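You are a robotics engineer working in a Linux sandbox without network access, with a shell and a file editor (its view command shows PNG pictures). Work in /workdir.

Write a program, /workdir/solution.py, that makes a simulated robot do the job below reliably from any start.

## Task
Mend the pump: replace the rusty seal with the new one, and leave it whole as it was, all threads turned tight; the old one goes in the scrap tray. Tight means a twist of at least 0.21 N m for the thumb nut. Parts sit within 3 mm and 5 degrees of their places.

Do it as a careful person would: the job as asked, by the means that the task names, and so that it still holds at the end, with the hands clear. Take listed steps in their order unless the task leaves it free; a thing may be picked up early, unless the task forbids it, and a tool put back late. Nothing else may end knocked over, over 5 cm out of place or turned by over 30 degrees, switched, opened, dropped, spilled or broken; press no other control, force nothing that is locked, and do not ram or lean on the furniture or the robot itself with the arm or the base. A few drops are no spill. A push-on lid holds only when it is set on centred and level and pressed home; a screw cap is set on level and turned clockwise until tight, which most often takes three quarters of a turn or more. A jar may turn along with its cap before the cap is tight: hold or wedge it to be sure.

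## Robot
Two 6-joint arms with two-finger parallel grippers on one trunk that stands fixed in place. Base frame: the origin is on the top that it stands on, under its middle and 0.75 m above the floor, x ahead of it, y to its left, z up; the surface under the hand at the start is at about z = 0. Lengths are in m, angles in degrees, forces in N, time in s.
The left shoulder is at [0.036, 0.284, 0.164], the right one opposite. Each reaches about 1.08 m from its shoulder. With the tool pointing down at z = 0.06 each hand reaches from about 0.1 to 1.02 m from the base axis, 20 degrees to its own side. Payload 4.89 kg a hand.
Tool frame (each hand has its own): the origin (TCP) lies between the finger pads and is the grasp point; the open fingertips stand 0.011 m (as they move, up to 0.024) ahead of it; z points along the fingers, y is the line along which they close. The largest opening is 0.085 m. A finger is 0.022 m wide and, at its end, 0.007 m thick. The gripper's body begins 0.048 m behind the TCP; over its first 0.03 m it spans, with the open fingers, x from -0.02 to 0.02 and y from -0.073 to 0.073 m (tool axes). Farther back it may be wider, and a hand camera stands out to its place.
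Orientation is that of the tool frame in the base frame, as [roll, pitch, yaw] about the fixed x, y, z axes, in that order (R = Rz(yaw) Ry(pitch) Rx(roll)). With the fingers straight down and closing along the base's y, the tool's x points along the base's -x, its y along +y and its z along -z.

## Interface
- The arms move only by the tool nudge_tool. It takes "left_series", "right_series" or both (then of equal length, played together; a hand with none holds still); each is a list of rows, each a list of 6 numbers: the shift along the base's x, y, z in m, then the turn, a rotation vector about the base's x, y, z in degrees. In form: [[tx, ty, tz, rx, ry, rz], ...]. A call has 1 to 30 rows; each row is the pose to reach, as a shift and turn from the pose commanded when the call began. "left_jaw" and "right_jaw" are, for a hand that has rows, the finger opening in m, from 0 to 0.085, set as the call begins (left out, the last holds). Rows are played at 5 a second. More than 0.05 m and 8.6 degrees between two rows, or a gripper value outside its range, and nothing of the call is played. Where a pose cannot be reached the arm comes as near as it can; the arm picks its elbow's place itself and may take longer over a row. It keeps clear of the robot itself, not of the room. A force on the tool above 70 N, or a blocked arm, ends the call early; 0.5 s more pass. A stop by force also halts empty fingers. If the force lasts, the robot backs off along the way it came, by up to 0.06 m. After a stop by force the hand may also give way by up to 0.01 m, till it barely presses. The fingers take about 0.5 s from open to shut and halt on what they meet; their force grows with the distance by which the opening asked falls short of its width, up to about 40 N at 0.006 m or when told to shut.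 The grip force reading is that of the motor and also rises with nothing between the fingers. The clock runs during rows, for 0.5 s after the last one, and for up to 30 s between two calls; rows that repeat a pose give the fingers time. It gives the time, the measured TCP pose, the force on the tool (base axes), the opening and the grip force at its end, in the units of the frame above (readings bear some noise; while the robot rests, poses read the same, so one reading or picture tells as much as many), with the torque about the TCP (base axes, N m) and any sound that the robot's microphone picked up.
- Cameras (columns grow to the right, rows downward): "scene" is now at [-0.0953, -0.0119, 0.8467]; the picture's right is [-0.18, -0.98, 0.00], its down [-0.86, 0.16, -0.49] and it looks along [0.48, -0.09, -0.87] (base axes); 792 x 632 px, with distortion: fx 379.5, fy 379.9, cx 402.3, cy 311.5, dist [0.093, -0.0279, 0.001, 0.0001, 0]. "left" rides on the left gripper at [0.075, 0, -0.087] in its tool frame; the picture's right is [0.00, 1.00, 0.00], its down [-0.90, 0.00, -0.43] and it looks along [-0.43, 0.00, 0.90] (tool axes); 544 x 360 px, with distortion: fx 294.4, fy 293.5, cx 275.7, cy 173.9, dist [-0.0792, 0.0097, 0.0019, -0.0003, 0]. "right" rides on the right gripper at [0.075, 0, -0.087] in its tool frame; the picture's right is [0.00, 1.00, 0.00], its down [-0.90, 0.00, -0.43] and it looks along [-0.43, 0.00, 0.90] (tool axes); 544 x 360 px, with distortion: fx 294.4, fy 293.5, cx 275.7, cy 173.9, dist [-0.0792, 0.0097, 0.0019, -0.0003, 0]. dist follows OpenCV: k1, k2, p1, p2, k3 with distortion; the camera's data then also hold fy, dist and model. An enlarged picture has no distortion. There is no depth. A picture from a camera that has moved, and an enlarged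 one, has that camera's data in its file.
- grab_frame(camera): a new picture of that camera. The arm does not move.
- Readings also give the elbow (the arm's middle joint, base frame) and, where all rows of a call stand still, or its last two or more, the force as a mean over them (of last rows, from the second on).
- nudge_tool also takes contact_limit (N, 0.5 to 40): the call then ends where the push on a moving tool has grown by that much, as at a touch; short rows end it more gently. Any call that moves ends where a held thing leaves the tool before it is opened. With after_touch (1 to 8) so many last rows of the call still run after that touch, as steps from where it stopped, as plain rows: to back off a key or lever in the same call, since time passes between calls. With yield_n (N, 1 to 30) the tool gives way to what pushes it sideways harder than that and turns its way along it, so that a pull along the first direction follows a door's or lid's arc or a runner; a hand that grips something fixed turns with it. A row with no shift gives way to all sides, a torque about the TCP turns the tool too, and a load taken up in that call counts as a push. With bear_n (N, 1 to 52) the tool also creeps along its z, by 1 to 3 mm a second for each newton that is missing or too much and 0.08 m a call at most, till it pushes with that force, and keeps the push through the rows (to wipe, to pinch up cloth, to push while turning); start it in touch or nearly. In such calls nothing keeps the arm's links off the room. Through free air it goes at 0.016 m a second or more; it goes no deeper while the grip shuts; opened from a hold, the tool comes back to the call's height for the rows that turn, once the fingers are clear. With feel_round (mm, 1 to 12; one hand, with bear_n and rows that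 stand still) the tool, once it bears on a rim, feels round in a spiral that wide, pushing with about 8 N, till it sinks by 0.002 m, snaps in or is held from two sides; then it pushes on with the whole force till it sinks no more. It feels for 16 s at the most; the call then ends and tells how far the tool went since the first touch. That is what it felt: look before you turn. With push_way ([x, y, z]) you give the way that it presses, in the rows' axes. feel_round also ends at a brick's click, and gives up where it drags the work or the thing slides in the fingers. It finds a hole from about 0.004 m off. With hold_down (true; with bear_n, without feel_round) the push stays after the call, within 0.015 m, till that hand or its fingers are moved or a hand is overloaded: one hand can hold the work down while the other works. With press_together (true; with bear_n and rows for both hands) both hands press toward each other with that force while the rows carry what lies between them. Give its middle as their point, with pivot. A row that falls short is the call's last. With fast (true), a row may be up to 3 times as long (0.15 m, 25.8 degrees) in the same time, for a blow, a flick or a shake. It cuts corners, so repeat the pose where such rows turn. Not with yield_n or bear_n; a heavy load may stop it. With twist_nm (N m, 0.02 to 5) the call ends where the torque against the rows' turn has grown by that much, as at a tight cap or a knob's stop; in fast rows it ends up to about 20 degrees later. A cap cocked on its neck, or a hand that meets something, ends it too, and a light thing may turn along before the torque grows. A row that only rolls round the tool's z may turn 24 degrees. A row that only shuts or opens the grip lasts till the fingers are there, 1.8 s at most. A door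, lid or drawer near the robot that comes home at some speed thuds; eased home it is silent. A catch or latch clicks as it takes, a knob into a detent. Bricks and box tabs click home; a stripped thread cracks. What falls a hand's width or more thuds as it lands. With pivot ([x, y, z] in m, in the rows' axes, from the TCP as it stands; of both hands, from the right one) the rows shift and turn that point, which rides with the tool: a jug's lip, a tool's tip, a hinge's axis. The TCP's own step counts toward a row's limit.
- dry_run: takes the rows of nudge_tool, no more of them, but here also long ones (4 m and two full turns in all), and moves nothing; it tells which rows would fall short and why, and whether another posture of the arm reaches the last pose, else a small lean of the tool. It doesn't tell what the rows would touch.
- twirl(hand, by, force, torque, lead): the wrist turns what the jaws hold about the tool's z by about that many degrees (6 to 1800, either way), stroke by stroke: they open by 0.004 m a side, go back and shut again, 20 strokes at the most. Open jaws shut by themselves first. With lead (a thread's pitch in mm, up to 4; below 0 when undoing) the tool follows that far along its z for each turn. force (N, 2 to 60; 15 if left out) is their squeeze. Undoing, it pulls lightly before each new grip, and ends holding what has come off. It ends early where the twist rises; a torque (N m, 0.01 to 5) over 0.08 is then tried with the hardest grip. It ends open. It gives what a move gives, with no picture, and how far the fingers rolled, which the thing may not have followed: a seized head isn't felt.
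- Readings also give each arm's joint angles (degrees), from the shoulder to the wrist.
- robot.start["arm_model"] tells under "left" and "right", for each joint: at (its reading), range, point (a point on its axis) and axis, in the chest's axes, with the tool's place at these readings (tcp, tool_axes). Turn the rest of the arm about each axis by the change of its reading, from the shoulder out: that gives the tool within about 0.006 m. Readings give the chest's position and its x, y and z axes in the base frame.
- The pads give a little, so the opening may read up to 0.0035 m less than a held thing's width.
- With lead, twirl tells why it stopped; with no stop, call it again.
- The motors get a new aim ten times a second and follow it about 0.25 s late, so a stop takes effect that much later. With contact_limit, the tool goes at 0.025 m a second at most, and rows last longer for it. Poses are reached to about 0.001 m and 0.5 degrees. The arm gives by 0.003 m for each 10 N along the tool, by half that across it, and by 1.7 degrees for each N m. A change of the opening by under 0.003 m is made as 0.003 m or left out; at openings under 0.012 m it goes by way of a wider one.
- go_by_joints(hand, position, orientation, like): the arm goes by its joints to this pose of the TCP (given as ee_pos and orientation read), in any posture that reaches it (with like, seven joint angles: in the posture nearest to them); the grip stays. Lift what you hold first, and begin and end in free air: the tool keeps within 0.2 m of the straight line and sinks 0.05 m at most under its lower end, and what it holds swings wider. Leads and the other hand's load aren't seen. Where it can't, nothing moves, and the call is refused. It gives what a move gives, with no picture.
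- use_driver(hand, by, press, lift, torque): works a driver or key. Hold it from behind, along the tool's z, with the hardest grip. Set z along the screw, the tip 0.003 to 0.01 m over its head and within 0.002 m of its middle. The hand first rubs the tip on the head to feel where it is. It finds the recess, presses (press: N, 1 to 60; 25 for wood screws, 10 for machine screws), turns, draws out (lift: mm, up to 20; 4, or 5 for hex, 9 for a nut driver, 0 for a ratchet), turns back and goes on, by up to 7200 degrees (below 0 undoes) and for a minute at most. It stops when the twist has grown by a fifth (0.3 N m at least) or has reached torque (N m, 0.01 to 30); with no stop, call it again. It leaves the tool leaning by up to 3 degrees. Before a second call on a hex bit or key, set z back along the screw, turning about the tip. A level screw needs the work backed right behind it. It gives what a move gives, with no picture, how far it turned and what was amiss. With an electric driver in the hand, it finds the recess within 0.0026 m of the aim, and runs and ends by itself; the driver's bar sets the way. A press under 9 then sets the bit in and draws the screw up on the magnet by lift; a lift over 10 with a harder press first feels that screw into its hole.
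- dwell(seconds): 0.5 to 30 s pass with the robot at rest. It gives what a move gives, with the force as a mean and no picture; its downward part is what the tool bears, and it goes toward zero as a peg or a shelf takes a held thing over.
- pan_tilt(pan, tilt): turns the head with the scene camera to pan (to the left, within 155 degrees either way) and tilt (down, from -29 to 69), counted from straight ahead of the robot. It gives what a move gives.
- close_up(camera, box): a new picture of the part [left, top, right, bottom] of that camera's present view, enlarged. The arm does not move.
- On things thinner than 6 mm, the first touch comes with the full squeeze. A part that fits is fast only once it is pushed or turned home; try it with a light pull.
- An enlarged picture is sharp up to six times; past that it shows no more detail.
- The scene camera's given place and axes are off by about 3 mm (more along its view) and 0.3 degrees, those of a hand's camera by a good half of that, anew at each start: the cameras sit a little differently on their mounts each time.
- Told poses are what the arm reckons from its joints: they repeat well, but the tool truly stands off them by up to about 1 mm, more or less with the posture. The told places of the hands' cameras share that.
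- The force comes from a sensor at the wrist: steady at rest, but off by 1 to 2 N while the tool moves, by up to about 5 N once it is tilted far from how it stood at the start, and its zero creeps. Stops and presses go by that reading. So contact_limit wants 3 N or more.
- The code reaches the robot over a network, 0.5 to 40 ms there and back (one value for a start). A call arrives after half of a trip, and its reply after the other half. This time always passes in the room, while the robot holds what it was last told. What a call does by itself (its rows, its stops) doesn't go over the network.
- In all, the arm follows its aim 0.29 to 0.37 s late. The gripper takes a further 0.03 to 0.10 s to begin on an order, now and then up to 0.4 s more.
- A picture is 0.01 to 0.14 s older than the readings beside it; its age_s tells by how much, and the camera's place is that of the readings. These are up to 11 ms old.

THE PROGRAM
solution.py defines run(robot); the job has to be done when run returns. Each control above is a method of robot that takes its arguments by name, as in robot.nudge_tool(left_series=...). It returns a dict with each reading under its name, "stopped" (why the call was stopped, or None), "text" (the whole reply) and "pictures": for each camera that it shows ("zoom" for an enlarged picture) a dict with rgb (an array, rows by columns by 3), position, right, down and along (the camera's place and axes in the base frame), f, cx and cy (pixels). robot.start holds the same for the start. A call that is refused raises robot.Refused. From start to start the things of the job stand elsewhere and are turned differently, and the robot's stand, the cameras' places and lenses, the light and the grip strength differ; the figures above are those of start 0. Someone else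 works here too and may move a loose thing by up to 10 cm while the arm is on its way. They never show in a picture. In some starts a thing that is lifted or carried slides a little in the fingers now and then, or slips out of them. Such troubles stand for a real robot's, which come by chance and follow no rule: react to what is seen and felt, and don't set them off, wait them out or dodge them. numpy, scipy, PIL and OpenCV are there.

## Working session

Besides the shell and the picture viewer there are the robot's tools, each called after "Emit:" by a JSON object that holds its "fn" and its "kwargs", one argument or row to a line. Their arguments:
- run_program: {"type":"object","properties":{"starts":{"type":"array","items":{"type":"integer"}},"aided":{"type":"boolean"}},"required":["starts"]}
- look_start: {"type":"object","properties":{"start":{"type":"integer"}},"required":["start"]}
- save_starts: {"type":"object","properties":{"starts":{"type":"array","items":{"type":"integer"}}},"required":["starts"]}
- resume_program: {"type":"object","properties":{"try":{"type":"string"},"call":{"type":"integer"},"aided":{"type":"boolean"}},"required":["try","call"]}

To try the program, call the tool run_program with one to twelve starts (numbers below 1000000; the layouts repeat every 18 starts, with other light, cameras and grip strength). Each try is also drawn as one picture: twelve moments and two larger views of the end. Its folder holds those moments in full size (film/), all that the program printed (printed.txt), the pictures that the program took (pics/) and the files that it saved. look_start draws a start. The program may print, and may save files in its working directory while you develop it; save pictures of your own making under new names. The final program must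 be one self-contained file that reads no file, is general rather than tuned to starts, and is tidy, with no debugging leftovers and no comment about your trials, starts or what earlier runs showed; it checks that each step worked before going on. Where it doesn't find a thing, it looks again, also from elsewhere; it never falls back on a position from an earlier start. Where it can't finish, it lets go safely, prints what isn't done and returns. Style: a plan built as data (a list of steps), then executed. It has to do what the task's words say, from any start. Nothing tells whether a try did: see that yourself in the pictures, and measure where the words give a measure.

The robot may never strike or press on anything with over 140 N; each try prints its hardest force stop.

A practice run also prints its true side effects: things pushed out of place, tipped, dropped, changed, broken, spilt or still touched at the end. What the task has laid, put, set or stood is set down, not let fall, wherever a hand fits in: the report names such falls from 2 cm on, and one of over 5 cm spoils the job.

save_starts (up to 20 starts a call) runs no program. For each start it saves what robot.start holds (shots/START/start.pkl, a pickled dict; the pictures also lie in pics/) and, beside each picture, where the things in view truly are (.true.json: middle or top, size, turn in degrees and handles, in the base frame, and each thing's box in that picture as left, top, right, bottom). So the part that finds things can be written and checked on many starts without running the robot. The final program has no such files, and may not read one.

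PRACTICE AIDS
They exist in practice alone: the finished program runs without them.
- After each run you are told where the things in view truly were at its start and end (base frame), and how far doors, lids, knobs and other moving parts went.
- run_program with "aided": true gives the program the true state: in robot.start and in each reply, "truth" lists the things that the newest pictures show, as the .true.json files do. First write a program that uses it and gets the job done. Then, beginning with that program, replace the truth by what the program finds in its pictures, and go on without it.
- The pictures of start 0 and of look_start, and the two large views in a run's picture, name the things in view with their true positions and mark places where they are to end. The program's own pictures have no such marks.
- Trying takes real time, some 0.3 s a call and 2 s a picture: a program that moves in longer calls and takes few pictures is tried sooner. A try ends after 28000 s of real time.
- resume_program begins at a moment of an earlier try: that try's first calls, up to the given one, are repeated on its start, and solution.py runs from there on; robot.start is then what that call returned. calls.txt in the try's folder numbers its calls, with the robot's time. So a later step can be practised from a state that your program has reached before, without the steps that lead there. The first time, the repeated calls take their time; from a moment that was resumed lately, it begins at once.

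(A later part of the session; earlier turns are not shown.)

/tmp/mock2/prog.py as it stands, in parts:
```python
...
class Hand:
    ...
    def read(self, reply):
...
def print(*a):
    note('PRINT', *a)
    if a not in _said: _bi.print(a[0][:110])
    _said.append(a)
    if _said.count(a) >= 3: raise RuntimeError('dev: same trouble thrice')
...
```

```bash
cd /workdir; cat dev/p1_geom.py; cat dev/harness.py dev/trace.py dev/inject.py
```

```text
"""Mend the pump: strip it, scrap the rusty seal, fit the new one and build the pump up again.

Lengths are in metres and angles in degrees, in the robot's base frame unless stated.
"""
import contextlib
import heapq
import itertools
from dataclasses import dataclass, field

import cv2
import numpy as np
from scipy.spatial.transform import Rotation

UP = np.array([0.0, 0.0, 1.0])


class Trouble(Exception):
    """Something could not be done."""


class NoWay(Trouble):
    """The arm cannot get to where it should; it has not moved."""


# ---------------------------------------------------------------- geometry

def unit(v):
    return v / np.maximum(np.linalg.norm(v, axis=-1, keepdims=True), 1e-12)


def wrap(angle, period=360.0):
    return (angle + period / 2) % period - period / 2


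def heading(angle):
    """Level unit vector(s) at that azimuth."""
    a = np.radians(angle)
    return np.stack([np.cos(a), np.sin(a), np.zeros_like(a)], -1)


def azimuth(v):
    return np.degrees(np.arctan2(v[..., 1], v[..., 0]))


def turn(rotvec):
    return Rotation.from_rotvec(rotvec, degrees=True).as_matrix()


def turn_between(a, b):
    """Rotation vector that takes orientation a to orientation b."""
    return Rotation.from_matrix(b @ a.T).as_rotvec(degrees=True)


def swing(a, b):
    """Smallest rotation that takes direction a to direction b."""
    axis = np.cross(a, b)
    if np.linalg.norm(axis) < 1e-9:
        return np.eye(3) if a @ b > 0 else turn(180 * unit(np.cross(a, [0.6, 0.8, 0.1])))
    return turn(unit(axis) * np.degrees(np.arctan2(np.linalg.norm(axis), a @ b)))


def tool_down(yaw, lean=0.0):
    """Tool pointing down with its camera towards azimuth yaw; lean tips the wrist that way."""
    x, y = heading(yaw), heading(yaw - 90.0)
    return turn(-lean * y) @ np.stack([x, y, -UP], 1)


def at_height(p, z):
    return np.array([p[0], p[1], z], float)


def gap_xy(a, b):
    return float(np.hypot(a[0] - b[0], a[1] - b[1]))


@dataclass
class Pose:
    p: np.ndarray
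    R: np.ndarray = field(default_factory=lambda: np.eye(3))

    def __mul__(self, other):
        return Pose(self.p + self.R @ other.p, self.R @ other.R)

    def inverse(self):
        return Pose(-self.R.T @ self.p, self.R.T)

    def apply(self, points):
        return np.asarray(points) @ self.R.T + self.p

    def shifted(self, d):
        return Pose(self.p + d, self.R)

    def backed(self, distance):
        """The pose drawn back along its own z."""
        return self.shifted(-distance * self.R[:, 2])

    @property
    def yaw(self):
        return float(azimuth(self.R[:, 0]))

    @property
    def tilt(self):
        return float(np.degrees(np.arccos(np.clip(self.R[2, 2], -1, 1))))


def standing(p, yaw=0.0):
    return Pose(np.array(p, float), turn(yaw * UP))


# An obstacle is a function that gives the signed distance of points from a solid.

def outside(excess):
    return np.linalg.norm(np.maximum(excess, 0), axis=-1) + np.minimum(excess.max(-1), 0)


def corners(low, high):
    return np.array(list(itertools.product(*zip(low, high))), float)


def solid_box(pose, low, high):
    middle, half = (np.array(high) + low) / 2, (np.array(high) - low) / 2
    return lambda P: outside(np.abs((P - pose.p) @ pose.R - middle) - half)


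def rings_mm(*rows):
    """A shape: upright rings, one a row, each as x, y, outer radius, bore radius, bottom and top."""
    return np.array(rows, float).reshape(-1, 6) / 1000


def solid_rings(shape, pose):
    x, y, radius, bore, low, high = shape.T

    def distance(P):
        Q = ((P - pose.p) @ pose.R)[..., None, :]
        r = np.hypot(Q[..., 0] - x, Q[..., 1] - y)
        across = np.maximum(r - radius, np.where(bore > 0, bore - r, -1))
        return outside(np.stack([across, np.maximum(low - Q[..., 2], Q[..., 2] - high)], -1)).min(-1)
    return distance


def rod_distance(P, a, b, radius):
    along = np.clip(((P - a) * (b - a)).sum(-1) / ((b - a) ** 2).sum(-1), 0, 1)
    return np.linalg.norm(P - a - along[..., None] * (b - a), axis=-1) - radius


def solid_rod(a, b, radius):
    return lambda P: rod_distance(P, np.asarray(a), np.asarray(b), radius)


TRAY = (-0.06, -0.05, 0), (0.06, 0.05, 0.028)


def solid_tray(pose):
    outer = solid_box(pose, *TRAY)
    hollow = solid_box(pose, (-0.055, -0.045, 0.004), (0.055, 0.045, 1))
    return lambda P: np.maximum(outer(P), -hollow(P))


def solid_easel(pose):
    """The leaflet: a board that leans back from its front edge, whose right end is at pose."""
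    def distance(P):
        x, y, z = np.moveaxis((P - pose.p) @ pose.R, -1, 0)
        return np.maximum.reduce([0.574 * z - 0.819 * x, z - 0.27, -y, y - 0.43, x - 0.2])
    return distance


MAST = [solid_rings(rings_mm((0, 0, 48, 0, 0, 90)), standing([0, 0, 0])),
        solid_box(standing([0, 0, 0]), (-0.12, -0.027, 0.085), (0.071, 0.027, 0.118)),
        solid_rod((0, 0, 0.11), (-0.15, 0, 0.75), 0.02)]


# ---------------------------------------------------------------- the arms' shape

def tip_reach(gap):
    """How far the fingertips stand ahead of the TCP at that opening."""
    return float(np.interp(gap, [0.0, 0.02, 0.04, 0.06, 0.085], [0.024, 0.0235, 0.022, 0.0185, 0.011]))


def gripper_balls(gap):
    """Balls (x, y, z, radius), in tool axes, that wrap the fingers, the gripper and its camera."""
    tip, half = tip_reach(gap), gap / 2
    balls = [(0, 0, z, 0.042) for z in (-0.11, -0.135, -0.16, -0.185)]
    balls += [(0.078, 0, -0.099, 0.022), (0.052, 0, -0.112, 0.018), (0, 0, -0.085, 0.028)]
    for side in (-1, 1):
        for x in (-0.007, 0.007):
            balls += [(x, side * (half + 0.0035), tip - 0.004, 0.004),
                      (x, side * (half + 0.006), tip - 0.013, 0.007),
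                      (x * 0.7, side * (half + 0.009), tip - 0.028, 0.010)]
        balls += [(0, side * (half + 0.013), tip - 0.046, 0.016),
                  (0, side * (half / 2 + 0.032), tip - 0.067, 0.02),
                  (0, side * (half / 3 + 0.042), tip - 0.088, 0.02)]
    return np.array(balls)


class ArmShape:
    """Kinematics and bulk of one arm, with its elbow up."""
    UPPER, FORE, SIDE, WRIST, TOOL, SHOULDER_Z = 0.425, 0.392, 0.134, 0.1, 0.2422, 0.164

    def __init__(self, start, side):
        self.sign = 1.0 if side == "right" else -1.0
        self.base = at_height(start["arm_model"][side]["point"][0], self.SHOULDER_Z)

    def axes(self, p, z):
        """The arm's forward and sideways directions, and the axis of its last joint but one."""
        d = p - self.TOOL * z - self.base
        radius = np.maximum(np.hypot(d[..., 0], d[..., 1]), self.SIDE + 1e-6)
        forward = heading(azimuth(d) - self.sign * np.degrees(np.arcsin(self.SIDE / radius)))
        aside = self.sign * np.cross(UP, forward)
        return forward, aside, self.sign * unit(np.cross(z, aside))

    def roll(self, pose):
        """Angle of the last joint about the tool's z; zero is the middle of its range."""
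        z, home = pose.R[:, 2], -self.axes(pose.p, pose.R[:, 2])[2]
        return float(np.degrees(np.arctan2(np.cross(home, pose.R[:, 0]) @ z, home @ pose.R[:, 0])))

    def rolled(self, p, z, roll):
        x = turn(roll * z) @ -self.axes(p, z)[2]
        return Pose(p, np.stack([x, np.cross(z, x), z], 1))

    def links(self, p, z):
        """For tool places p and directions z: the links as rods, and whether the arm gets there."""
        forward, aside, axis = self.axes(p, z)
        wrist3 = p - self.TOOL * z
        wrist2 = wrist3 - self.WRIST * axis
        wrist1 = wrist2 - 0.127 * aside
        out, up = ((wrist1 - self.base) * forward).sum(-1), wrist1[..., 2] - self.SHOULDER_Z
        span = np.hypot(out, up)
        spread = (self.UPPER ** 2 + span ** 2 - self.FORE ** 2) / (2 * self.UPPER * span)
        lean = np.arctan2(out, up) - np.arccos(np.clip(spread, -1, 1))
        elbow = self.base + self.UPPER * (np.sin(lean)[..., None] * forward + np.cos(lean)[..., None] * UP)
        base = np.broadcast_to(self.base, elbow.shape)
        rods = [(base - 0.15 * UP, base + 0.01 * UP, 0.066),
                (base, base + 0.15 * aside, 0.06),
                (base + 0.138 * aside, elbow + 0.138 * aside, 0.05),
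                (elbow, elbow + 0.15 * aside, 0.06),
                (elbow, wrist1, 0.04),
                (wrist1 - 0.012 * aside, wrist2, 0.042),
                (wrist2 - 0.02 * axis, wrist3, 0.042),
                (wrist3 - 0.02 * z, wrist3 + 0.06 * z, 0.042)]
        return rods, (span > 0.125) & (span < 0.8) & (out > 0.02) & (np.abs((z * aside).sum(-1)) < 0.95)

    def solids(self, pose, gap):
        rods, _ = self.links(pose.p, pose.R[:, 2])
        reach = max(0.05 + gap / 3, 0.1)
        return [solid_rod(*rod) for rod in rods] + [solid_rod(*pose.apply([[0, 0, -0.1], [0, 0, -0.07]]), reach)]

    def clearance(self, poses, gap, obstacles, load=None):
        """For each tool pose, the room between the arm and the bench, the obstacles or itself.

        The fingers are guided more finely than the rest, so their room counts five times over.
        """
        p, R = np.array([q.p for q in poses]), np.array([q.R for q in poses])
        rods, reachable = self.links(p, R[:, :, 2])
        balls = gripper_balls(gap) if load is None else np.vstack([gripper_balls(gap), load])
        hand = p[:, None] + np.einsum("nij,kj->nki", R, balls[:, :3])
        points, radii = [hand], [balls[:, 3]]
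        for (a, b, radius), count in zip(rods[1:], (3, 7, 3, 9, 4, 4, 3)):
            points.append(a[:, None] + np.linspace(0, 1, count)[:, None] * (b - a)[:, None])
            radii.append(np.full(count, radius))
        points, radii = np.concatenate(points, 1), np.concatenate(radii)
        distance = np.min([points[..., 2]] + [solid(points) for solid in obstacles], 0)
        least = np.where(reachable, ((distance - radii) * np.where(radii < 0.011, 5, 1)).min(1), -1.0)
        for a, b, radius in rods[:5]:
            least = np.minimum(least, (rod_distance(hand, a[:, None], b[:, None], radius) - balls[:, 3]).min(1))
        return least



# ================= development harness (not part of the final program)
import pickle as _pickle, time as _time, traceback as _tb, builtins as _bi
_T0 = _time.time(); _LIMIT = 9000; _PICS = 520
def note(*a):
    with open('log.txt', 'a') as f: _bi.print(*a, file=f)
def _things(o):
    t = o.get('truth')
    return (t['things'] if isinstance(t, dict) else t) or []
class _Spy:
    def __init__(s, robot):
        s._r = robot; s.start = robot.start; s.Refused = robot.Refused; s.n = 0; s.pics = 0; s.dry = 0; s.truth = []; s.last = robot.start
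        s._keep('start', {}, robot.start)
    def _keep(s, name, k, o):
        o = dict(o)
        if o.get('pictures'):
            o['pictures'] = {c: {a: b for a, b in p.items() if a != 'rgb'} for c, p in o['pictures'].items()}
        with open('replies.pkl', 'ab') as f: _pickle.dump((name, k, o), f)
    def __getattr__(s, name):
        fn = getattr(s._r, name)
        def call(**k):
            t = _time.time()
            if t - _T0 > _LIMIT or s.pics > _PICS: raise RuntimeError('dev limit')
            try: o = fn(**k)
            except s.Refused as e:
                note('  REFUSED', name, e); s._keep(name, k, {'refused': str(e)}); raise
            s.n += 1
            if name != 'dry_run': s._keep(name, k, o)
            if 'time' in o: s.last = o
            if name in ('close_up', 'grab_frame'):
                s.pics += 1; s.truth = _things(o)
                note('  #%d picture %d %s %s' % (s.n, s.pics, name, k))
            elif name == 'dry_run':
                s.dry += 1
                for a in o:
                    if 'short' in a: note('  dry', str(o[a])[str(o[a]).find('('):][:150])
            else:
                h = k.get('hand') or ('left' if 'left_series' in k else 'right')
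                rows = k.get(h + '_series', [])
                extra = {a: b for a, b in k.items() if 'series' not in a}
                snd = [l for l in o['text'].split('\n') if 'sound' in l or 'hear' in l]
                note('  #%d t=%.0f(%.0fs) %s %s n=%d %s | p %s o %s F %s T %s gap %s %s q6 %s%s%s' % (s.n, o['time'], _time.time() - t, h[0], name[:5], len(rows), extra, o[h + '_ee_pos'], o[h + '_orientation'], o[h + '_ft_force'], o[h + '_ft_torque'], o[h + '_finger_gap'], o[h + '_finger_force'], o[h + '_joint angles'][6], ' STOP ' + o['stopped'][:110] if o['stopped'] else '', ' ' + str(snd) if snd else ''))
            return o
        return call
_plain_run = run
def run(robot):
    try: _plain_run(_Spy(robot))
    except Exception:
        note(_tb.format_exc()); _bi.print(_tb.format_exc()[-150:])


# ---- tracing of the vision results (development only)
_R = [None]; _fits = []
_said = []
def print(*a):
    note('PRINT', *a)
    if a not in _said: _bi.print(a[0][:110])
    _said.append(a)
    if _said.count(a) >= 3: raise RuntimeError('dev: same trouble thrice')
def _mm(v): return (np.array(v) * 1000).round(1).tolist()
_NAMES = {'cover': 'pump cover', 'diffuser': 'diffuser plate'}
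def _true(part, pose):
    name = 'thumb nut' if 'nut' in part.name else _NAMES.get(part.name, part.name)
    c = pose.apply(part.height / 2 * UP)
    xs = sorted((x for x in _R[0].truth if x['name'] == name), key=lambda x: np.linalg.norm(np.array(x['centre']) - c))
    return 'TRUE %s tilt %s yaw %s' % (xs[0]['centre'], xs[0].get('tilt'), xs[0]['yaw']) if xs else ''
_fit_edges = fit_edges
def fit_edges(*a, **k):
    f = _fit_edges(*a, **k); _fits.append(f); del _fits[:-40]; return f
def _wrap(cls, name, after):
    fn = getattr(cls, name)
    def w(self, *a, **k):
        t = _time.time(); r = fn(self, *a, **k); after(self, r, *a, **k)
        if _time.time() - t > 6 and cls is Bench: note('   SLOW', name, round(_time.time() - t))
        return r
    setattr(cls, name, w)
def _confirm(s, r, part, views, *a, **k):
    f = _fits[-1]; note('   confirm', part.name, r, _mm(f.pose.p), 'tilt %.1f yaw %.1f share %.2f n %d col %.2f' % (f.pose.tilt, f.pose.yaw, f.share, sum(f.counts), part.colour_share(views, f.pose, s.bodies(but=part))), _true(part, f.pose))
_wrap(Bench, 'confirm', _confirm)
_wrap(Bench, 'fit_pump', lambda s, r, views, *a, **k: note('   pump', bool(r), _mm((r or _fits[-1]).pose.p)[:2], 'yaw %.2f share %.2f worst %.2f n %d views %d' % ((r or _fits[-1]).pose.yaw, (r or _fits[-1]).share, (r or _fits[-1]).worst, sum((r or _fits[-1]).counts), len(views)), ('mount %s %s' % (_mm(r.mount.p), turn_between(np.eye(3), r.mount.R).round(2))) if r and k.get('mount_slack') else ''))
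_wrap(Bench, 'fit_stud', lambda s, r, *a: note('   stud', _mm(s.pump.p)[:2], 'share %.2f' % _fits[-1].share, _fits[-1].counts))
_wrap(Bench, 'find_pump', lambda s, r, *a: note('   find_pump', r, s.pump and (_mm(s.pump.p), s.pump.yaw)))
_wrap(Bench, 'sightings', lambda s, r, part, *a: note('   sightings', part.name, [_mm(p) for p in r]))
_wrap(Bench, 'find_tray', lambda s, r, *a: note('   tray', r, s.tray and (_mm(s.tray.p), s.tray.yaw)))
_wrap(Mechanic, 'check_grip', lambda s, r: note('   grip', s.held.name, 'SLID' if r[1] else '', _mm(s.grip.p), 'tilt %.1f' % s.grip.tilt, 'steady %.2f slid %.2f n %d' % (_fits[-2].share, _fits[-1].share, sum(_fits[-2].counts)), 'slid at', _mm((r[0].tool.inverse() * _fits[-1].pose).p), 'world', _mm((r[0].tool * s.grip).p), _true(s.held, r[0].tool * s.grip)))
_wrap(Mechanic, 'grasp', lambda s, r, part: note('   grasped', part.name, _mm(s.grip.p), 'tilt %.1f' % s.grip.tilt))
_wrap(Mechanic, 'choose', lambda s, r, *a: note('   chose', _mm(r.p), 'yaw %.0f lean %.0f' % (r.yaw, 180 - r.tilt), 'dry', _R[0].dry))
_make_plan = make_plan
def make_plan(m):
    _R[0] = m.hand.robot; _R.append(m)
    def logged(task, action):
        def f(*a): note('STEP', task); return action(*a)
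        return f
    return [(t, logged(t, a), p) for t, a, p in _make_plan(m)]


# ---- practice drops (development only): the fingers are opened for a moment while a part is carried
_INJ = dict(left=None, count=0, rng=None, skipped=[])
_lift = Mechanic.lift
def _lift2(self):
    rng = _INJ['rng'] = _INJ['rng'] or np.random.default_rng(int(np.asarray(self.hand.robot.start['pictures']['right']['rgb']).sum()))
    high = self.hand.aim.p[2] > 0.1
    if _INJ['count'] < 5 and rng.random() < (0.42 if high else 0.2):
        _INJ['left'] = rng.uniform(0.018, 0.05) if rng.random() < 0.6 else rng.uniform(0.05, 0.3)
    return _lift(self)
Mechanic.lift = _lift2
_play = Hand.play
def _play2(self, rows, jaw=None, **options):
    m = _R[-1]
    if not m.held: _INJ['left'] = None
    if _INJ['left'] is not None:
        way = np.cumsum(np.linalg.norm(np.diff(np.array([np.zeros(6)] + list(rows))[:, :3], axis=0), axis=1))
        if way[-1] >= _INJ['left']:
            k = int(np.searchsorted(way, _INJ['left'])); _INJ['left'] = None; _INJ['count'] += 1
            _play(self, rows[:k + 1], jaw, **options)
            note('INJECT drop', m.held.name, _mm((self.pose * m.grip).p))
            _play(self, [np.zeros(6)], min(self.gap + 0.012, 0.085)); _play(self, [np.zeros(6)], 0.0)
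            self.stopped = 'practice drop'
            return self.stopped
        _INJ['left'] -= way[-1]
    return _play(self, rows, jaw, **options)
Hand.play = _play2
def print(*a):
    note('PRINT', *a)
    if a not in _said and 'slipped' not in a[0]: _bi.print(a[0][:90])
    _said.append(a)
_make_plan2 = make_plan
def make_plan(m):
    def tolerant(task, action):
        fails = []
        def f(*a):
            if any(p in _INJ['skipped'] for p in a): return
            try: return action(*a)
            except Trouble as e:
                if 'slipped' not in str(e): fails.append(e)
                if len(fails) < 3 and 'not found' not in str(e): raise
                print('SKIP ' + task + ': ' + str(e)); _INJ['skipped'] += a
                if len(_INJ['skipped']) > 2 or not a or m.held: raise RuntimeError('dev: gave up')
        return f
    return [(t, tolerant(t, a), p) for t, a, p in _make_plan2(m)]
```

```bash
cd /workdir; cat dev/p2_vision.py
```

```text
# ---------------------------------------------------------------- pictures

# Colours, as ranges of log(red / green), log(blue / green) and brightness.
COLOURS = {"teal": ((-1.2, -0.1, 20), (-0.25, 0.3, 150)),
           "blue": ((-1.5, 0.38, 25), (-0.2, 2.0, 255)),
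           "brass": ((0.0, -4.0, 25), (0.6, -0.5, 255)),
           "red": ((0.7, -0.6, 25), (3.0, 0.3, 255)),
           "rust": ((0.31, -0.5, 35), (0.65, -0.12, 170)),
           "white": ((-0.09, -0.18, 70), (0.1, 0.1, 255)),
           "dark": ((-0.25, -0.3, 0), (0.25, 0.35, 62))}


class View:
    """A picture of a hand's camera. seat is the camera's told pose on the tool, mount its correction."""

    def __init__(self, picture, seat, mount, gap):
        self.image = cv2.GaussianBlur(np.asarray(picture["rgb"], np.float32), (0, 0), 0.9)
        self.focal = np.array([picture["f"], picture.get("fy", picture["f"])], float)
        self.middle = np.array([picture["cx"], picture["cy"]], float)
        self.dist = np.array(picture.get("dist", np.zeros(5)), float)
        axes = Rotation.from_matrix(np.array([picture[k] for k in ("right", "down", "along")], float).T)
        told = Pose(np.array(picture["position"], float), axes.as_matrix())
        self.camera, self.tool, self.gap = told * mount, told * seat.inverse(), gap
        logs = np.log(self.image + 4)
        self.tints = np.dstack([logs[..., 0] - logs[..., 1], logs[..., 2] - logs[..., 1], self.image.mean(-1)])

    def mask(self, colour):
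        return cv2.inRange(self.tints, *COLOURS[colour]).astype(np.float32) / 255

    def project(self, P):
        Q = (P - self.camera.p) @ self.camera.R
        x, y = np.moveaxis(np.clip(Q[..., :2] / np.maximum(Q[..., 2:], 1e-6), -1.6, 1.6), -1, 0)
        (k1, k2, p1, p2, k3), r2 = self.dist, x * x + y * y
        scale = 1 + r2 * (k1 + r2 * (k2 + r2 * k3))
        bent = np.stack([x * scale + 2 * p1 * x * y + p2 * (r2 + 2 * x * x),
                         y * scale + 2 * p2 * x * y + p1 * (r2 + 2 * y * y)], -1)
        return bent * self.focal + self.middle

    def sample(self, image, P):
        """The image's values where the points, in rows and columns, show in the picture."""
        u, v = np.moveaxis(self.project(P).astype(np.float32), -1, 0)
        return cv2.remap(image, u, v, cv2.INTER_LINEAR, borderMode=cv2.BORDER_REPLICATE)

    def pixel_size(self, p):
        return float(np.linalg.norm(p - self.camera.p) / self.focal[0])

    def apart_from(self, things, margin=0.004):
        """A mask of the picture without the things, each given by points on its hull."""
        mask = np.ones(self.image.shape[:2], np.float32)
        for points in things:
            hull = cv2.convexHull(np.rint(self.project(points)).astype(np.int32))
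            cv2.fillConvexPoly(mask, hull, 0)
            cv2.polylines(mask, [hull], True, 0, 1 + int(2 * margin / self.pixel_size(points.mean(0))))
        return mask

    def shows(self, P):
        """Which points lie within the picture and not behind a finger."""
        uv = self.project(P)
        seen = ((uv > 2) & (uv < np.array(self.image.shape[1::-1]) - 3)).all(-1)
        seen &= (P - self.camera.p) @ self.camera.R[:, 2] > 0.02
        local = self.tool.inverse()
        eye, Q = local.apply(self.camera.p), local.apply(P)
        for back in np.arange(0.0, 0.072, 0.004):
            t = (tip_reach(self.gap) - back - eye[2]) / np.maximum(Q[..., 2] - eye[2], 1e-6)
            x, y = np.abs(eye[0] + t * (Q[..., 0] - eye[0])), np.abs(eye[1] + t * (Q[..., 1] - eye[1]))
            half_width, inner, outer = ((0.012, self.gap / 2, self.gap / 2 + 0.009 + 0.45 * back) if back < 0.04
                                        else (0.022, self.gap / 2 * (0.09 - back) / 0.05, 0.085))
            seen &= ~((t < 1) & (x < half_width) & (y > inner) & (y < outer))
        return seen


# ---------------------------------------------------------------- round things and their edges

def behind(shape, P, eye, skin=0.0004):
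    """Which points the shape hides from the eye; all in the shape's own frame."""
    x, y, radius, bore, low, high = shape.T
    way = eye - P
    rise = np.where(np.abs(way[:, 2:]) < 1e-9, 1e-9, way[:, 2:])
    t0, t1 = np.sort(np.clip([(low + skin - P[:, 2:]) / rise, (high - skin - P[:, 2:]) / rise], 0, 1), 0)
    px, py, wx, wy = P[:, :1] - x, P[:, 1:2] - y, way[:, :1], way[:, 1:2]
    nearest = np.clip(-(px * wx + py * wy) / (wx * wx + wy * wy + 1e-12), t0, t1)
    r0, r1, r_least = (np.hypot(px + t * wx, py + t * wy) for t in (t0, t1, nearest))
    return ((t1 > t0) & (r_least < radius - skin) & (np.maximum(r0, r1) > np.where(bore > 0, bore + skin, 0))).any(1)


def outline(shape, eye, spacing=0.0022):
    """Points on the shape's edges as seen from the eye, and the edges' directions there."""
    circles = [(x, y, r, z) for x, y, *radii, low, high in shape for r in radii for z in (low, high) if r > 0]
    points, directions = [], []
    for x, y, r, z in (circle for circle in circles if circles.count(circle) == 1):
        out = heading(np.linspace(0, 360, int(2 * np.pi * r / spacing) + 8, endpoint=False))
        points.append(r * out + (x, y, z))
        directions.append(np.cross(UP, out))
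    for x, y, radius, _, low, high in shape:
        centre = np.array([x, y, 0.0])
        if gap_xy(eye, centre) > radius:
            flank = azimuth(eye - centre) + np.degrees(np.arccos(radius / gap_xy(eye, centre))) * np.array([-1, 1])
            for z in np.arange(low + spacing / 2, high, spacing):
                points.append(centre + radius * heading(flank) + z * UP)
                directions.append(np.array([UP, UP]))
    return np.concatenate(points), np.concatenate(directions)


def in_sight(view, P, bodies):
    """Which points show in the view, clear of the bodies, given as (shape, pose)."""
    seen = view.shows(P)
    for shape, pose in bodies:
        local = pose.inverse()
        seen[seen] = ~behind(shape, local.apply(P[seen]), local.apply(view.camera.p))
    return seen


def visible_edges(view, shape, pose, others=()):
    """The edge points that show in the view, and at each the direction across the edge."""
    points, directions = outline(shape, pose.inverse().apply(view.camera.p))
    P = pose.apply(points)
    across = np.cross(unit(P - view.camera.p), directions @ pose.R.T)
    seen = in_sight(view, P, [(shape, pose), *others]) & (np.linalg.norm(across, axis=1) > 0.25)
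    return P[seen], unit(across[seen])


def contrast(a, b):
    """How unlike two colours are; a change of hue counts for more than one of brightness."""
    d = a - b
    grey = d.mean(-1)
    return np.sqrt(grey ** 2 + 2.5 * ((d - grey[..., None]) ** 2).sum(-1))


def edge_offsets(view, P, across, reach):
    """How far from each point the picture has its edge, and how distinct that is, from 0 to 1."""
    pixel = view.pixel_size(P.mean(0))
    step = max(pixel / 2, reach / 12)
    s = np.arange(-int(max(reach, 1.5 * pixel) / step) - 3, int(max(reach, 1.5 * pixel) / step) + 4) * step
    colours = view.sample(view.image, P[:, None] + s[:, None] * across[:, None])
    slope = contrast(colours[:, 4:], colours[:, :-4]) / (colours.mean((1, 2))[:, None] + 25)
    s, rows = s[2:-2], np.arange(len(P))
    inner = slope[:, 1:-1]
    peaks = np.where((inner >= slope[:, :-2]) & (inner > slope[:, 2:]), inner, 0)
    best = np.argmax(np.sqrt(peaks) / (1 + (s[1:-1] / s[-1]) ** 2), 1)
    before, at, after = (slope[rows, best + k] for k in range(3))
    offset = s[best + 1] + step * np.clip(0.5 * (before - after) / np.minimum(before - 2 * at + after, -1e-9), -1, 1)
    return offset, np.clip((peaks[rows, best] - 0.025) / 0.06, 0, 1)


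@dataclass
class Fit:
    """Where a shape's edges agree best with the pictures, and how many of them do in each."""
    pose: Pose
    matched: list
    counts: list
    mount: Pose

    @property
    def share(self):
        return sum(self.matched) / max(sum(self.counts), 30)

    @property
    def worst(self):
        """The share in the view that agrees least, of those that show a good part of the shape."""
        return min([self.share] + [m / n for m, n in zip(self.matched, self.counts) if n > 0.5 * max(self.counts)])


def fit_edges(views, shape, pose, slack, others=(), axes=np.eye(3), reaches=(2, 1.2, 0.7, 0.5, 0.4), mount_slack=(0, 0)):
    """Move the shape till its edges lie on those in the views.

    slack is how far it may be expected to be off, as a shift (m) and a turn (degrees) along and about
    the axes. With mount_slack (m, degrees) the camera's seat on the hand is corrected as well.
    """
    sigma = np.r_[slack[:3], np.radians(slack[3:]), [mount_slack[0]] * 3, [np.radians(mount_slack[1])] * 3]
    total, mount, lift = np.zeros(12), Pose(np.zeros(3)), shape[:, 4:].mean() * UP
    for reach in np.array(reaches) / 1000:
        pivot, rows, offsets, weights, matched, counts = pose.apply(lift), [], [], [], [], []
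        for view in views:
            P, N = visible_edges(view, shape, pose, others)
            if len(P) < 5:
                continue
            offset, distinct = edge_offsets(view, P, N, reach)
            tolerance = max(reach / 2, 0.7 * view.pixel_size(pivot))
            eye = view.camera
            rows.append(np.hstack([N @ axes, np.cross(P - pivot, N) @ axes, -N @ eye.R, -np.cross(P - eye.p, N) @ eye.R]))
            offsets.append(offset)
            weights.append(distinct / tolerance ** 2)
            matched.append(float((distinct * np.exp(-0.5 * (offset / (1.5 * tolerance)) ** 2)).sum()))
            counts.append(len(P))
        if not rows:
            break
        J, offset, weight = np.vstack(rows) * sigma, np.concatenate(offsets), np.concatenate(weights)
        step = np.zeros(12)
        for _ in range(4):
            w = 0.3 * weight / (1 + weight * (offset - J @ step) ** 2)
            step = np.linalg.solve(J.T @ (J * w[:, None]) + np.eye(12), J.T @ (w * offset) - total)
        total += step
        shift, spin, eye_shift, eye_spin = (step * sigma).reshape(4, 3)
        rotation = turn(np.degrees(axes @ spin))
        pose = Pose(pivot + axes @ shift + rotation @ (pose.p - pivot), rotation @ pose.R)
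        if any(mount_slack):
            change = Pose(eye_shift, turn(np.degrees(eye_spin)))
            mount = mount * change
            for view in views:
                view.camera = view.camera * change
    return Fit(pose, matched, counts, mount)


def edge_scores(views, shape, pose, shifts, blur, others=()):
    """For each shift of the shape, how well its edges agree with the views, to within the blur."""
    scores, count = np.zeros(len(shifts)), 0
    for view in views:
        P, N = (values[::1 + int(blur / 0.0022)] for values in visible_edges(view, shape, pose, others))
        if len(P):
            image = cv2.GaussianBlur(view.image, (0, 0), max(0.5 * blur / view.pixel_size(pose.p), 0.3))
            a, b = (view.sample(image, shifts[:, None] + P + side * 0.7 * blur * N) for side in (-1, 1))
            scores += np.tanh(contrast(a, b) / (0.3 * (a + b).mean(-1) / 2 + 8)).sum(1)
            count += len(P)
    return scores / max(count, 30)


def grid(radius, step, first=np.array([1.0, 0, 0]), second=np.array([0, 1.0, 0])):
    """Points of a square grid that lie within the radius."""
    s = np.arange(-int(radius / step), int(radius / step) + 1) * step
    points = (s[:, None, None] * first + s[None, :, None] * second).reshape(-1, 3)
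    return points[np.linalg.norm(points, axis=1) <= radius]


def ball(radius, step):
    """Points of a cubic grid that lie within the radius."""
    points = np.concatenate([grid(radius, step) + k * step * UP for k in range(-int(radius / step), int(radius / step) + 1)])
    return points[np.linalg.norm(points, axis=1) <= radius]


def attitudes(symmetry):
    """Orientations, spread evenly, of a thing that looks the same after that turn about its z."""
    for tilt in np.arange(0.0, 181.0, 18.0):
        for way in np.linspace(0, 360, max(round(20 * np.sin(np.radians(tilt))), 1), endpoint=False):
            for yaw in np.arange(-symmetry / 2, symmetry / 2 or 1, 30.0):
                yield turn(tilt * heading(way)) @ turn(yaw * UP)


def patch(x0, x1, y0, y1, step=0.003):
    """Points that fill a level rectangle."""
    x, y = np.meshgrid(np.arange(x0, x1, step) + step / 2, np.arange(y0, y1, step) + step / 2, indexing="ij")
    return np.stack([x, y, np.zeros_like(x)], -1)


def annulus(inner, outer):
    points = grid(outer, (outer - inner) / 5)
    return points[np.linalg.norm(points, axis=1) >= inner]


# ---------------------------------------------------------------- finding things by their colours

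def blocked(P, eye, solids, margin=0.004):
    """Which points lie in a solid or behind one, as seen from the eye."""
    rise = np.r_[np.arange(0.0, 0.06, 0.008), np.arange(0.06, 0.3, 0.02)]
    Q = P[:, None] + np.minimum(rise / (eye[2] - P[:, 2:]), 0.8)[..., None] * (eye - P)[:, None]
    return np.any([(distance(Q) < margin).any(1) for distance in solids], 0)


class Chart:
    """Views laid flat on a level grid."""

    def __init__(self, views, bounds, step):
        self.views, self.step, self.cells = views, step, patch(*bounds, step)

    def layer(self, colour, z, known=(), alike=()):
        """The share of the views that show the colour at each cell.

        A view does not count where known solids hide the cell, or where it shows one of the things alike.
        """
        P = self.cells + z * UP
        total, count = np.zeros(P.shape[:2], np.float32), np.zeros(P.shape[:2], np.float32)
        for view in self.views:
            seen, mask = view.shows(P) & (view.sample(view.apart_from(alike), P) > 0.5), view.sample(view.mask(colour), P)
            if known:
                near = seen & (cv2.dilate(total + mask, np.ones((3, 3))) > 0)
                seen[near] = ~blocked(P[near], view.camera.p, known)
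            total, count = total + mask * seen, count + seen
        return total / np.maximum(count, 1)

    def bare(self):
        """The cells at which some view shows the bare bench: the commonest tint around the robot."""
        bare = np.zeros(self.cells.shape[:2], bool)
        for view in self.views:
            seen, tints = view.shows(self.cells), view.sample(view.tints, self.cells)
            usual = np.median(tints[seen & (np.abs(self.cells[..., 0] - 0.3) < 0.25)], 0)
            bare |= seen & (np.abs(tints - usual)[..., :2] < (0.06, 0.085)).all(-1) & (tints[..., 2] > 0.55 * usual[2])
        return cv2.medianBlur(bare.astype(np.uint8), 3) > 0

    def match(self, marks, yaws=(0.0,)):
        """How well a pattern fits at each cell, and at which yaw. A mark is (layer, points, weight)."""
        scores = np.zeros((len(yaws), *self.cells.shape[:2]), np.float32)
        for score, yaw in zip(scores, yaws):
            for layer, points, weight in marks:
                cells = np.rint(points.reshape(-1, 3) @ turn(yaw * UP).T / self.step).astype(int)[:, :2]
                half = np.abs(cells).max(0)
                kernel = np.zeros(2 * half + 1, np.float32)
                np.add.at(kernel, tuple((cells + half).T), weight / len(cells))
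                score += cv2.filter2D(layer, -1, kernel, borderType=cv2.BORDER_CONSTANT)
        return scores.max(0), np.asarray(yaws)[scores.argmax(0)]

    def best(self, marks, yaws=(0.0,), allowed=True):
        """The pose at which a pattern fits best, and its score."""
        scores, yaws = self.match(marks, yaws)
        cell = np.unravel_index(np.argmax(np.where(allowed, scores, -np.inf)), scores.shape)
        return standing(self.cells[cell], yaws[cell]), float(scores[cell])
```

```bash
cd /workdir; cat dev/lg.py; for s in 109 112 124 114; do echo "=== $s"; python3 - <<E
import re
L=open('runs/013_start$s/log.txt').read().split('\n')
i=[k for k,l in enumerate(L) if l.startswith('STEP press')][0]
out=[]
for k in range(i,len(L)):
    l=L[k]
    if l.startswith('STEP fit the diff'): break
    if "'contact_limit': 40" in l:
        for m in L[k-2:k+5]: print(m[:330])
        print('--')
E
done
```

```text
import sys,re
# lg.py run "from-regex" "to-regex" : compact log
run,a,b=sys.argv[1:4]; on=False; skip=int(sys.argv[4]) if len(sys.argv)>4 else 0
for l in open(f'/workdir/runs/{run}/log.txt'):
    if on and re.search(b,l): break
    if not on and re.search(a,l):
        if skip: skip-=1; continue
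        on=True
    if on:
        l=re.sub(r"\(\d+s\) r nudge",'',l.rstrip()); l=re.sub(r"\{'camera.*",'',l).replace("'right_jaw'",'jaw').replace("'contact_limit'",'cl').replace(' {} |','').replace(', ',' ')
        l=re.sub(r' o \[(\S+) (\S+) (\S+)\]',lambda m:' o[%.1f %s %s]'%(((float(m[1]))%360-180),m[2],m[3]),l)
        if ' picture ' in l and '-p' not in sys.argv: continue
        print(l[:215])
=== 109
  #818 t=1026(6s) r nudge n=3 {} | p [0.1953, 0.0502, 0.2115] o [-179.9, -0.2, 175.0] F [-0.5, 0.7, -0.3] T [-0.07, -0.06, 0.01] gap 0.0199 37.3 q6 63.0
  #819 t=1029(20s) r nudge n=18 {'contact_limit': 8} | p [0.1947, 0.0504, 0.1852] o [-179.9, -0.1, 175.0] F [-1.2, 0.4, 0.9] T [0.0, -0.14, 0.02] gap 0.0199 37.5 q6 63.1 STOP stopped in row 17 (right hand): the force on the tool changed by as much as was asked; the commanded pose now 
  #820 t=1032(20s) r nudge n=15 {'contact_limit': 40} | p [0.1953, 0.0501, 0.1816] o [179.9, 0.0, 174.9] F [-0.9, 0.9, 0.5] T [-0.03, -0.16, 0.01] gap 0.0195 37.8 q6 63.1 STOP stopped in row 12 (right hand): the force on the tool changed by as much as was asked; the commanded pose now  ['heard: snap']
  #821 t=1033(10s) r nudge n=2 {} | p [0.1953, 0.0501, 0.1818] o [-180.0, 0.0, 175.0] F [-1.0, 0.4, 0.4] T [-0.08, -0.14, 0.02] gap 0.0195 37.8 q6 63.1 ['heard: pop']
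  #822 t=1035(9s) r nudge n=3 {} | p [0.1951, 0.0502, 0.183] o [-180.0, 0.0, 175.0] F [-0.9, 0.8, -0.8] T [-0.07, -0.12, 0.01] gap 0.0195 37.9 q6 63.1
  #823 t=1037(18s) r nudge n=10 {'contact_limit': 15} | p [0.1949, 0.0502, 0.2331] o [179.9, 0.0, 175.0] F [-0.7, 0.3, -1.3] T [-0.01, -0.11, -0.01] gap 0.0195 37.6 q6 63.1
   chose [306.3, -97.8, 27.0] yaw 180 lean 0 dry 250
--
  #861 t=1078(8s) r nudge n=3 {} | p [0.1968, 0.0496, 0.2111] o [179.9, 0.1, 174.8] F [-1.5, 0.2, -0.3] T [0.0, -0.22, 0.03] gap 0.0195 38.7 q6 63.1
  #862 t=1081(15s) r nudge n=18 {'contact_limit': 8} | p [0.1963, 0.0502, 0.1902] o [179.9, 0.0, 174.8] F [-2.2, 0.2, 0.0] T [-0.03, -0.18, 0.02] gap 0.0195 37.9 q6 63.1 STOP stopped in row 14 (right hand): the force on the tool changed by as much as was asked; the commanded pose now 
  #863 t=1084(21s) r nudge n=15 {'contact_limit': 40} | p [0.196, 0.0501, 0.1815] o [179.9, 0.1, 174.7] F [-1.5, 0.8, 0.9] T [-0.05, -0.2, 0.0] gap 0.0195 38.4 q6 63.2 STOP stopped in row 14 (right hand): the force on the tool changed by as much as was asked; the commanded pose now  ['heard: snap']
  #864 t=1085(10s) r nudge n=2 {} | p [0.196, 0.0501, 0.1815] o [179.9, 0.1, 174.7] F [-1.2, 0.3, -0.1] T [-0.03, -0.2, 0.0] gap 0.0195 37.9 q6 63.2
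  #865 t=1086(13s) r nudge n=3 {} | p [0.196, 0.0501, 0.1816] o [179.9, 0.1, 174.7] F [-1.3, 1.0, -6.5] T [-0.02, -0.27, 0.0] gap 0.0195 37.3 q6 63.3
  #866 t=1087(11s) r nudge n=1 {} | p [0.1961, 0.0501, 0.1816] o [179.9, 0.1, 174.7] F [-1.8, -0.1, -0.8] T [-0.06, -0.26, 0.0] gap 0.0195 38.0 q6 63.3
  #867 t=1088(6s) r nudge n=1 {'right_jaw': 0.0332} | p [0.1962, 0.0501, 0.1815] o [179.8, -0.4, 174.7] F [-1.2, 0.5, -0.5] T [-0.03, -0.18, 0.02] gap 0.0336 0.0 q6 63.0
--
=== 112
  #815 t=1055(6s) r nudge n=3 {} | p [0.1949, 0.1002, 0.2111] o [180.0, -0.3, -179.7] F [-0.3, -0.7, 0.8] T [0.07, -0.04, -0.03] gap 0.02 43.3 q6 60.6
  #816 t=1059(26s) r nudge n=18 {'contact_limit': 8} | p [0.1949, 0.1004, 0.1852] o [180.0, -0.3, -179.7] F [0.2, -0.6, 1.6] T [0.09, 0.01, -0.02] gap 0.02 43.1 q6 60.6 STOP stopped in row 17 (right hand): the force on the tool changed by as much as was asked; the commanded pose now 
  #817 t=1062(29s) r nudge n=15 {'contact_limit': 40} | p [0.1952, 0.1, 0.1808] o [179.9, -0.2, -179.7] F [0.1, -1.3, 1.3] T [0.12, -0.04, -0.01] gap 0.02 43.4 q6 60.6 STOP stopped in row 12 (right hand): the force on the tool changed by as much as was asked; the commanded pose now  ['heard: snap']
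  #818 t=1064(13s) r nudge n=2 {} | p [0.1953, 0.1, 0.1808] o [180.0, -0.2, -179.7] F [0.2, -1.0, 1.1] T [0.06, -0.05, -0.05] gap 0.02 42.7 q6 60.6
  #819 t=1065(14s) r nudge n=3 {} | p [0.1952, 0.1, 0.1827] o [180.0, -0.3, -179.7] F [-0.1, -1.1, 0.4] T [0.12, -0.01, -0.03] gap 0.02 42.8 q6 60.5 ['heard: pop']
  #820 t=1067(18s) r nudge n=10 {'contact_limit': 15} | p [0.1951, 0.1003, 0.2323] o [180.0, -0.3, -179.7] F [0.1, -1.4, 0.1] T [0.17, 0.02, -0.04] gap 0.02 42.6 q6 60.6
   chose [354.1, -209.8, 26.8] yaw 180 lean 0 dry 240
--
  #858 t=1110(8s) r nudge n=3 {} | p [0.1948, 0.1002, 0.2114] o [-179.9, 0.2, -179.7] F [-0.3, -0.7, 0.4] T [0.07, -0.05, -0.01] gap 0.02 42.9 q6 60.8
  #859 t=1114(28s) r nudge n=18 {'contact_limit': 8} | p [0.1949, 0.1, 0.1854] o [-180.0, -0.3, -179.7] F [0.1, -0.6, 1.9] T [0.08, -0.01, -0.01] gap 0.02 42.9 q6 60.6 STOP stopped in row 17 (right hand): the force on the tool changed by as much as was asked; the commanded pose now 
  #860 t=1117(31s) r nudge n=15 {'contact_limit': 40} | p [0.195, 0.0999, 0.1808] o [-180.0, -0.2, -179.7] F [-0.1, -1.6, 1.8] T [0.16, -0.06, -0.04] gap 0.02 42.1 q6 60.6 STOP stopped in row 12 (right hand): the force on the tool changed by as much as was asked; the commanded pose now  ['heard: snap']
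  #861 t=1118(10s) r nudge n=2 {} | p [0.195, 0.0999, 0.1808] o [-180.0, -0.2, -179.7] F [0.6, -1.3, 0.9] T [0.13, -0.02, -0.05] gap 0.02 42.7 q6 60.6
  #862 t=1119(12s) r nudge n=3 {} | p [0.1953, 0.0999, 0.1829] o [-180.0, -0.3, -179.7] F [0.1, -0.4, 0.6] T [0.01, 0.02, -0.03] gap 0.02 42.4 q6 60.5 ['heard: pop']
  #863 t=1122(16s) r nudge n=10 {'contact_limit': 15} | p [0.1954, 0.1, 0.233] o [-179.9, -0.3, -179.7] F [-0.5, -0.7, 0.0] T [0.05, -0.06, -0.05] gap 0.02 42.5 q6 60.5
   chose [354.2, -209.8, 27.1] yaw 180 lean 0 dry 250
--
=== 124
  #832 t=1027(7s) r nudge n=3 {} | p [0.1956, 0.0502, 0.2105] o [179.9, -0.3, 79.9] F [-0.6, -0.2, 0.3] T [0.04, -0.08, 0.03] gap 0.02 39.8 q6 158.2
  #833 t=1030(22s) r nudge n=18 {'contact_limit': 8} | p [0.1955, 0.0509, 0.1848] o [179.5, 0.0, 79.4] F [-0.4, 0.6, 0.8] T [0.01, -0.04, 0.02] gap 0.02 39.6 q6 159.0 STOP stopped in row 15 (right hand): the force on the tool changed by as much as was asked; the commanded pose now 
  #834 t=1033(20s) r nudge n=15 {'contact_limit': 40} | p [0.1953, 0.0515, 0.1811] o [179.8, -0.4, 79.3] F [0.2, 0.2, 1.2] T [0.04, 0.0, 0.01] gap 0.0196 39.9 q6 158.9 STOP stopped in row 12 (right hand): the force on the tool changed by as much as was asked; the commanded pose now  ['heard: snap']
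  #835 t=1034(10s) r nudge n=2 {} | p [0.1953, 0.0516, 0.1811] o [179.8, -0.1, 79.7] F [0.3, 5.9, -0.2] T [0.2, -0.06, -0.01] gap 0.0196 39.6 q6 158.5
  #836 t=1036(12s) r nudge n=3 {} | p [0.1954, 0.0514, 0.1837] o [179.7, 0.0, 79.8] F [-0.2, 4.2, 1.2] T [0.07, -0.04, 0.02] gap 0.0196 40.4 q6 158.5 ['heard: pop']
  #837 t=1038(16s) r nudge n=10 {'contact_limit': 15} | p [0.1952, 0.0506, 0.2326] o [179.7, 0.3, 79.8] F [-0.5, -0.5, -0.5] T [0.08, -0.08, 0.01] gap 0.0196 39.8 q6 158.5
   chose [313.4, -65.9, 26.5] yaw -160 lean 0 dry 243
--
=== 114
  #804 t=1020(9s) r nudge n=3 {} | p [0.1953, 0.0992, 0.2112] o [179.9, -0.3, -179.6] F [-0.3, 0.6, 0.7] T [-0.09, -0.01, 0.01] gap 0.0202 42.3 q6 60.4
  #805 t=1024(25s) r nudge n=18 {'contact_limit': 8} | p [0.195, 0.0995, 0.1901] o [180.0, -0.3, -179.5] F [-1.3, 0.2, 0.3] T [-0.07, -0.1, 0.02] gap 0.0202 42.5 q6 60.4 STOP stopped in row 14 (right hand): the force on the tool changed by as much as was asked; the commanded pose now 
  #806 t=1027(35s) r nudge n=15 {'contact_limit': 40} | p [0.1953, 0.0994, 0.1805] o [180.0, -0.2, -179.5] F [-0.7, 0.4, 1.7] T [-0.13, -0.1, 0.03] gap 0.0202 43.1 q6 60.4 STOP stopped in row 15 (right hand): the force on the tool changed by as much as was asked; the commanded pose now  ['heard: snap']
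  #807 t=1028(11s) r nudge n=2 {} | p [0.1953, 0.0994, 0.1805] o [180.0, -0.2, -179.5] F [-0.5, 0.4, 1.0] T [-0.12, -0.11, 0.03] gap 0.0202 43.0 q6 60.4
  #808 t=1030(13s) r nudge n=3 {} | p [0.1953, 0.0994, 0.1805] o [180.0, -0.2, -179.5] F [-0.5, 1.5, -5.3] T [-0.14, -0.16, 0.03] gap 0.0202 42.4 q6 60.4
  #809 t=1030(8s) r nudge n=1 {} | p [0.1953, 0.0994, 0.1805] o [180.0, -0.2, -179.5] F [-1.0, 0.1, 0.4] T [-0.13, -0.15, 0.03] gap 0.0202 42.7 q6 60.4
  #810 t=1032(7s) r nudge n=1 {'right_jaw': 0.0332} | p [0.1953, 0.0995, 0.1805] o [180.0, -0.2, -179.5] F [-0.6, 0.9, 0.7] T [-0.14, -0.09, 0.02] gap 0.0328 0.0 q6 60.4
--
```

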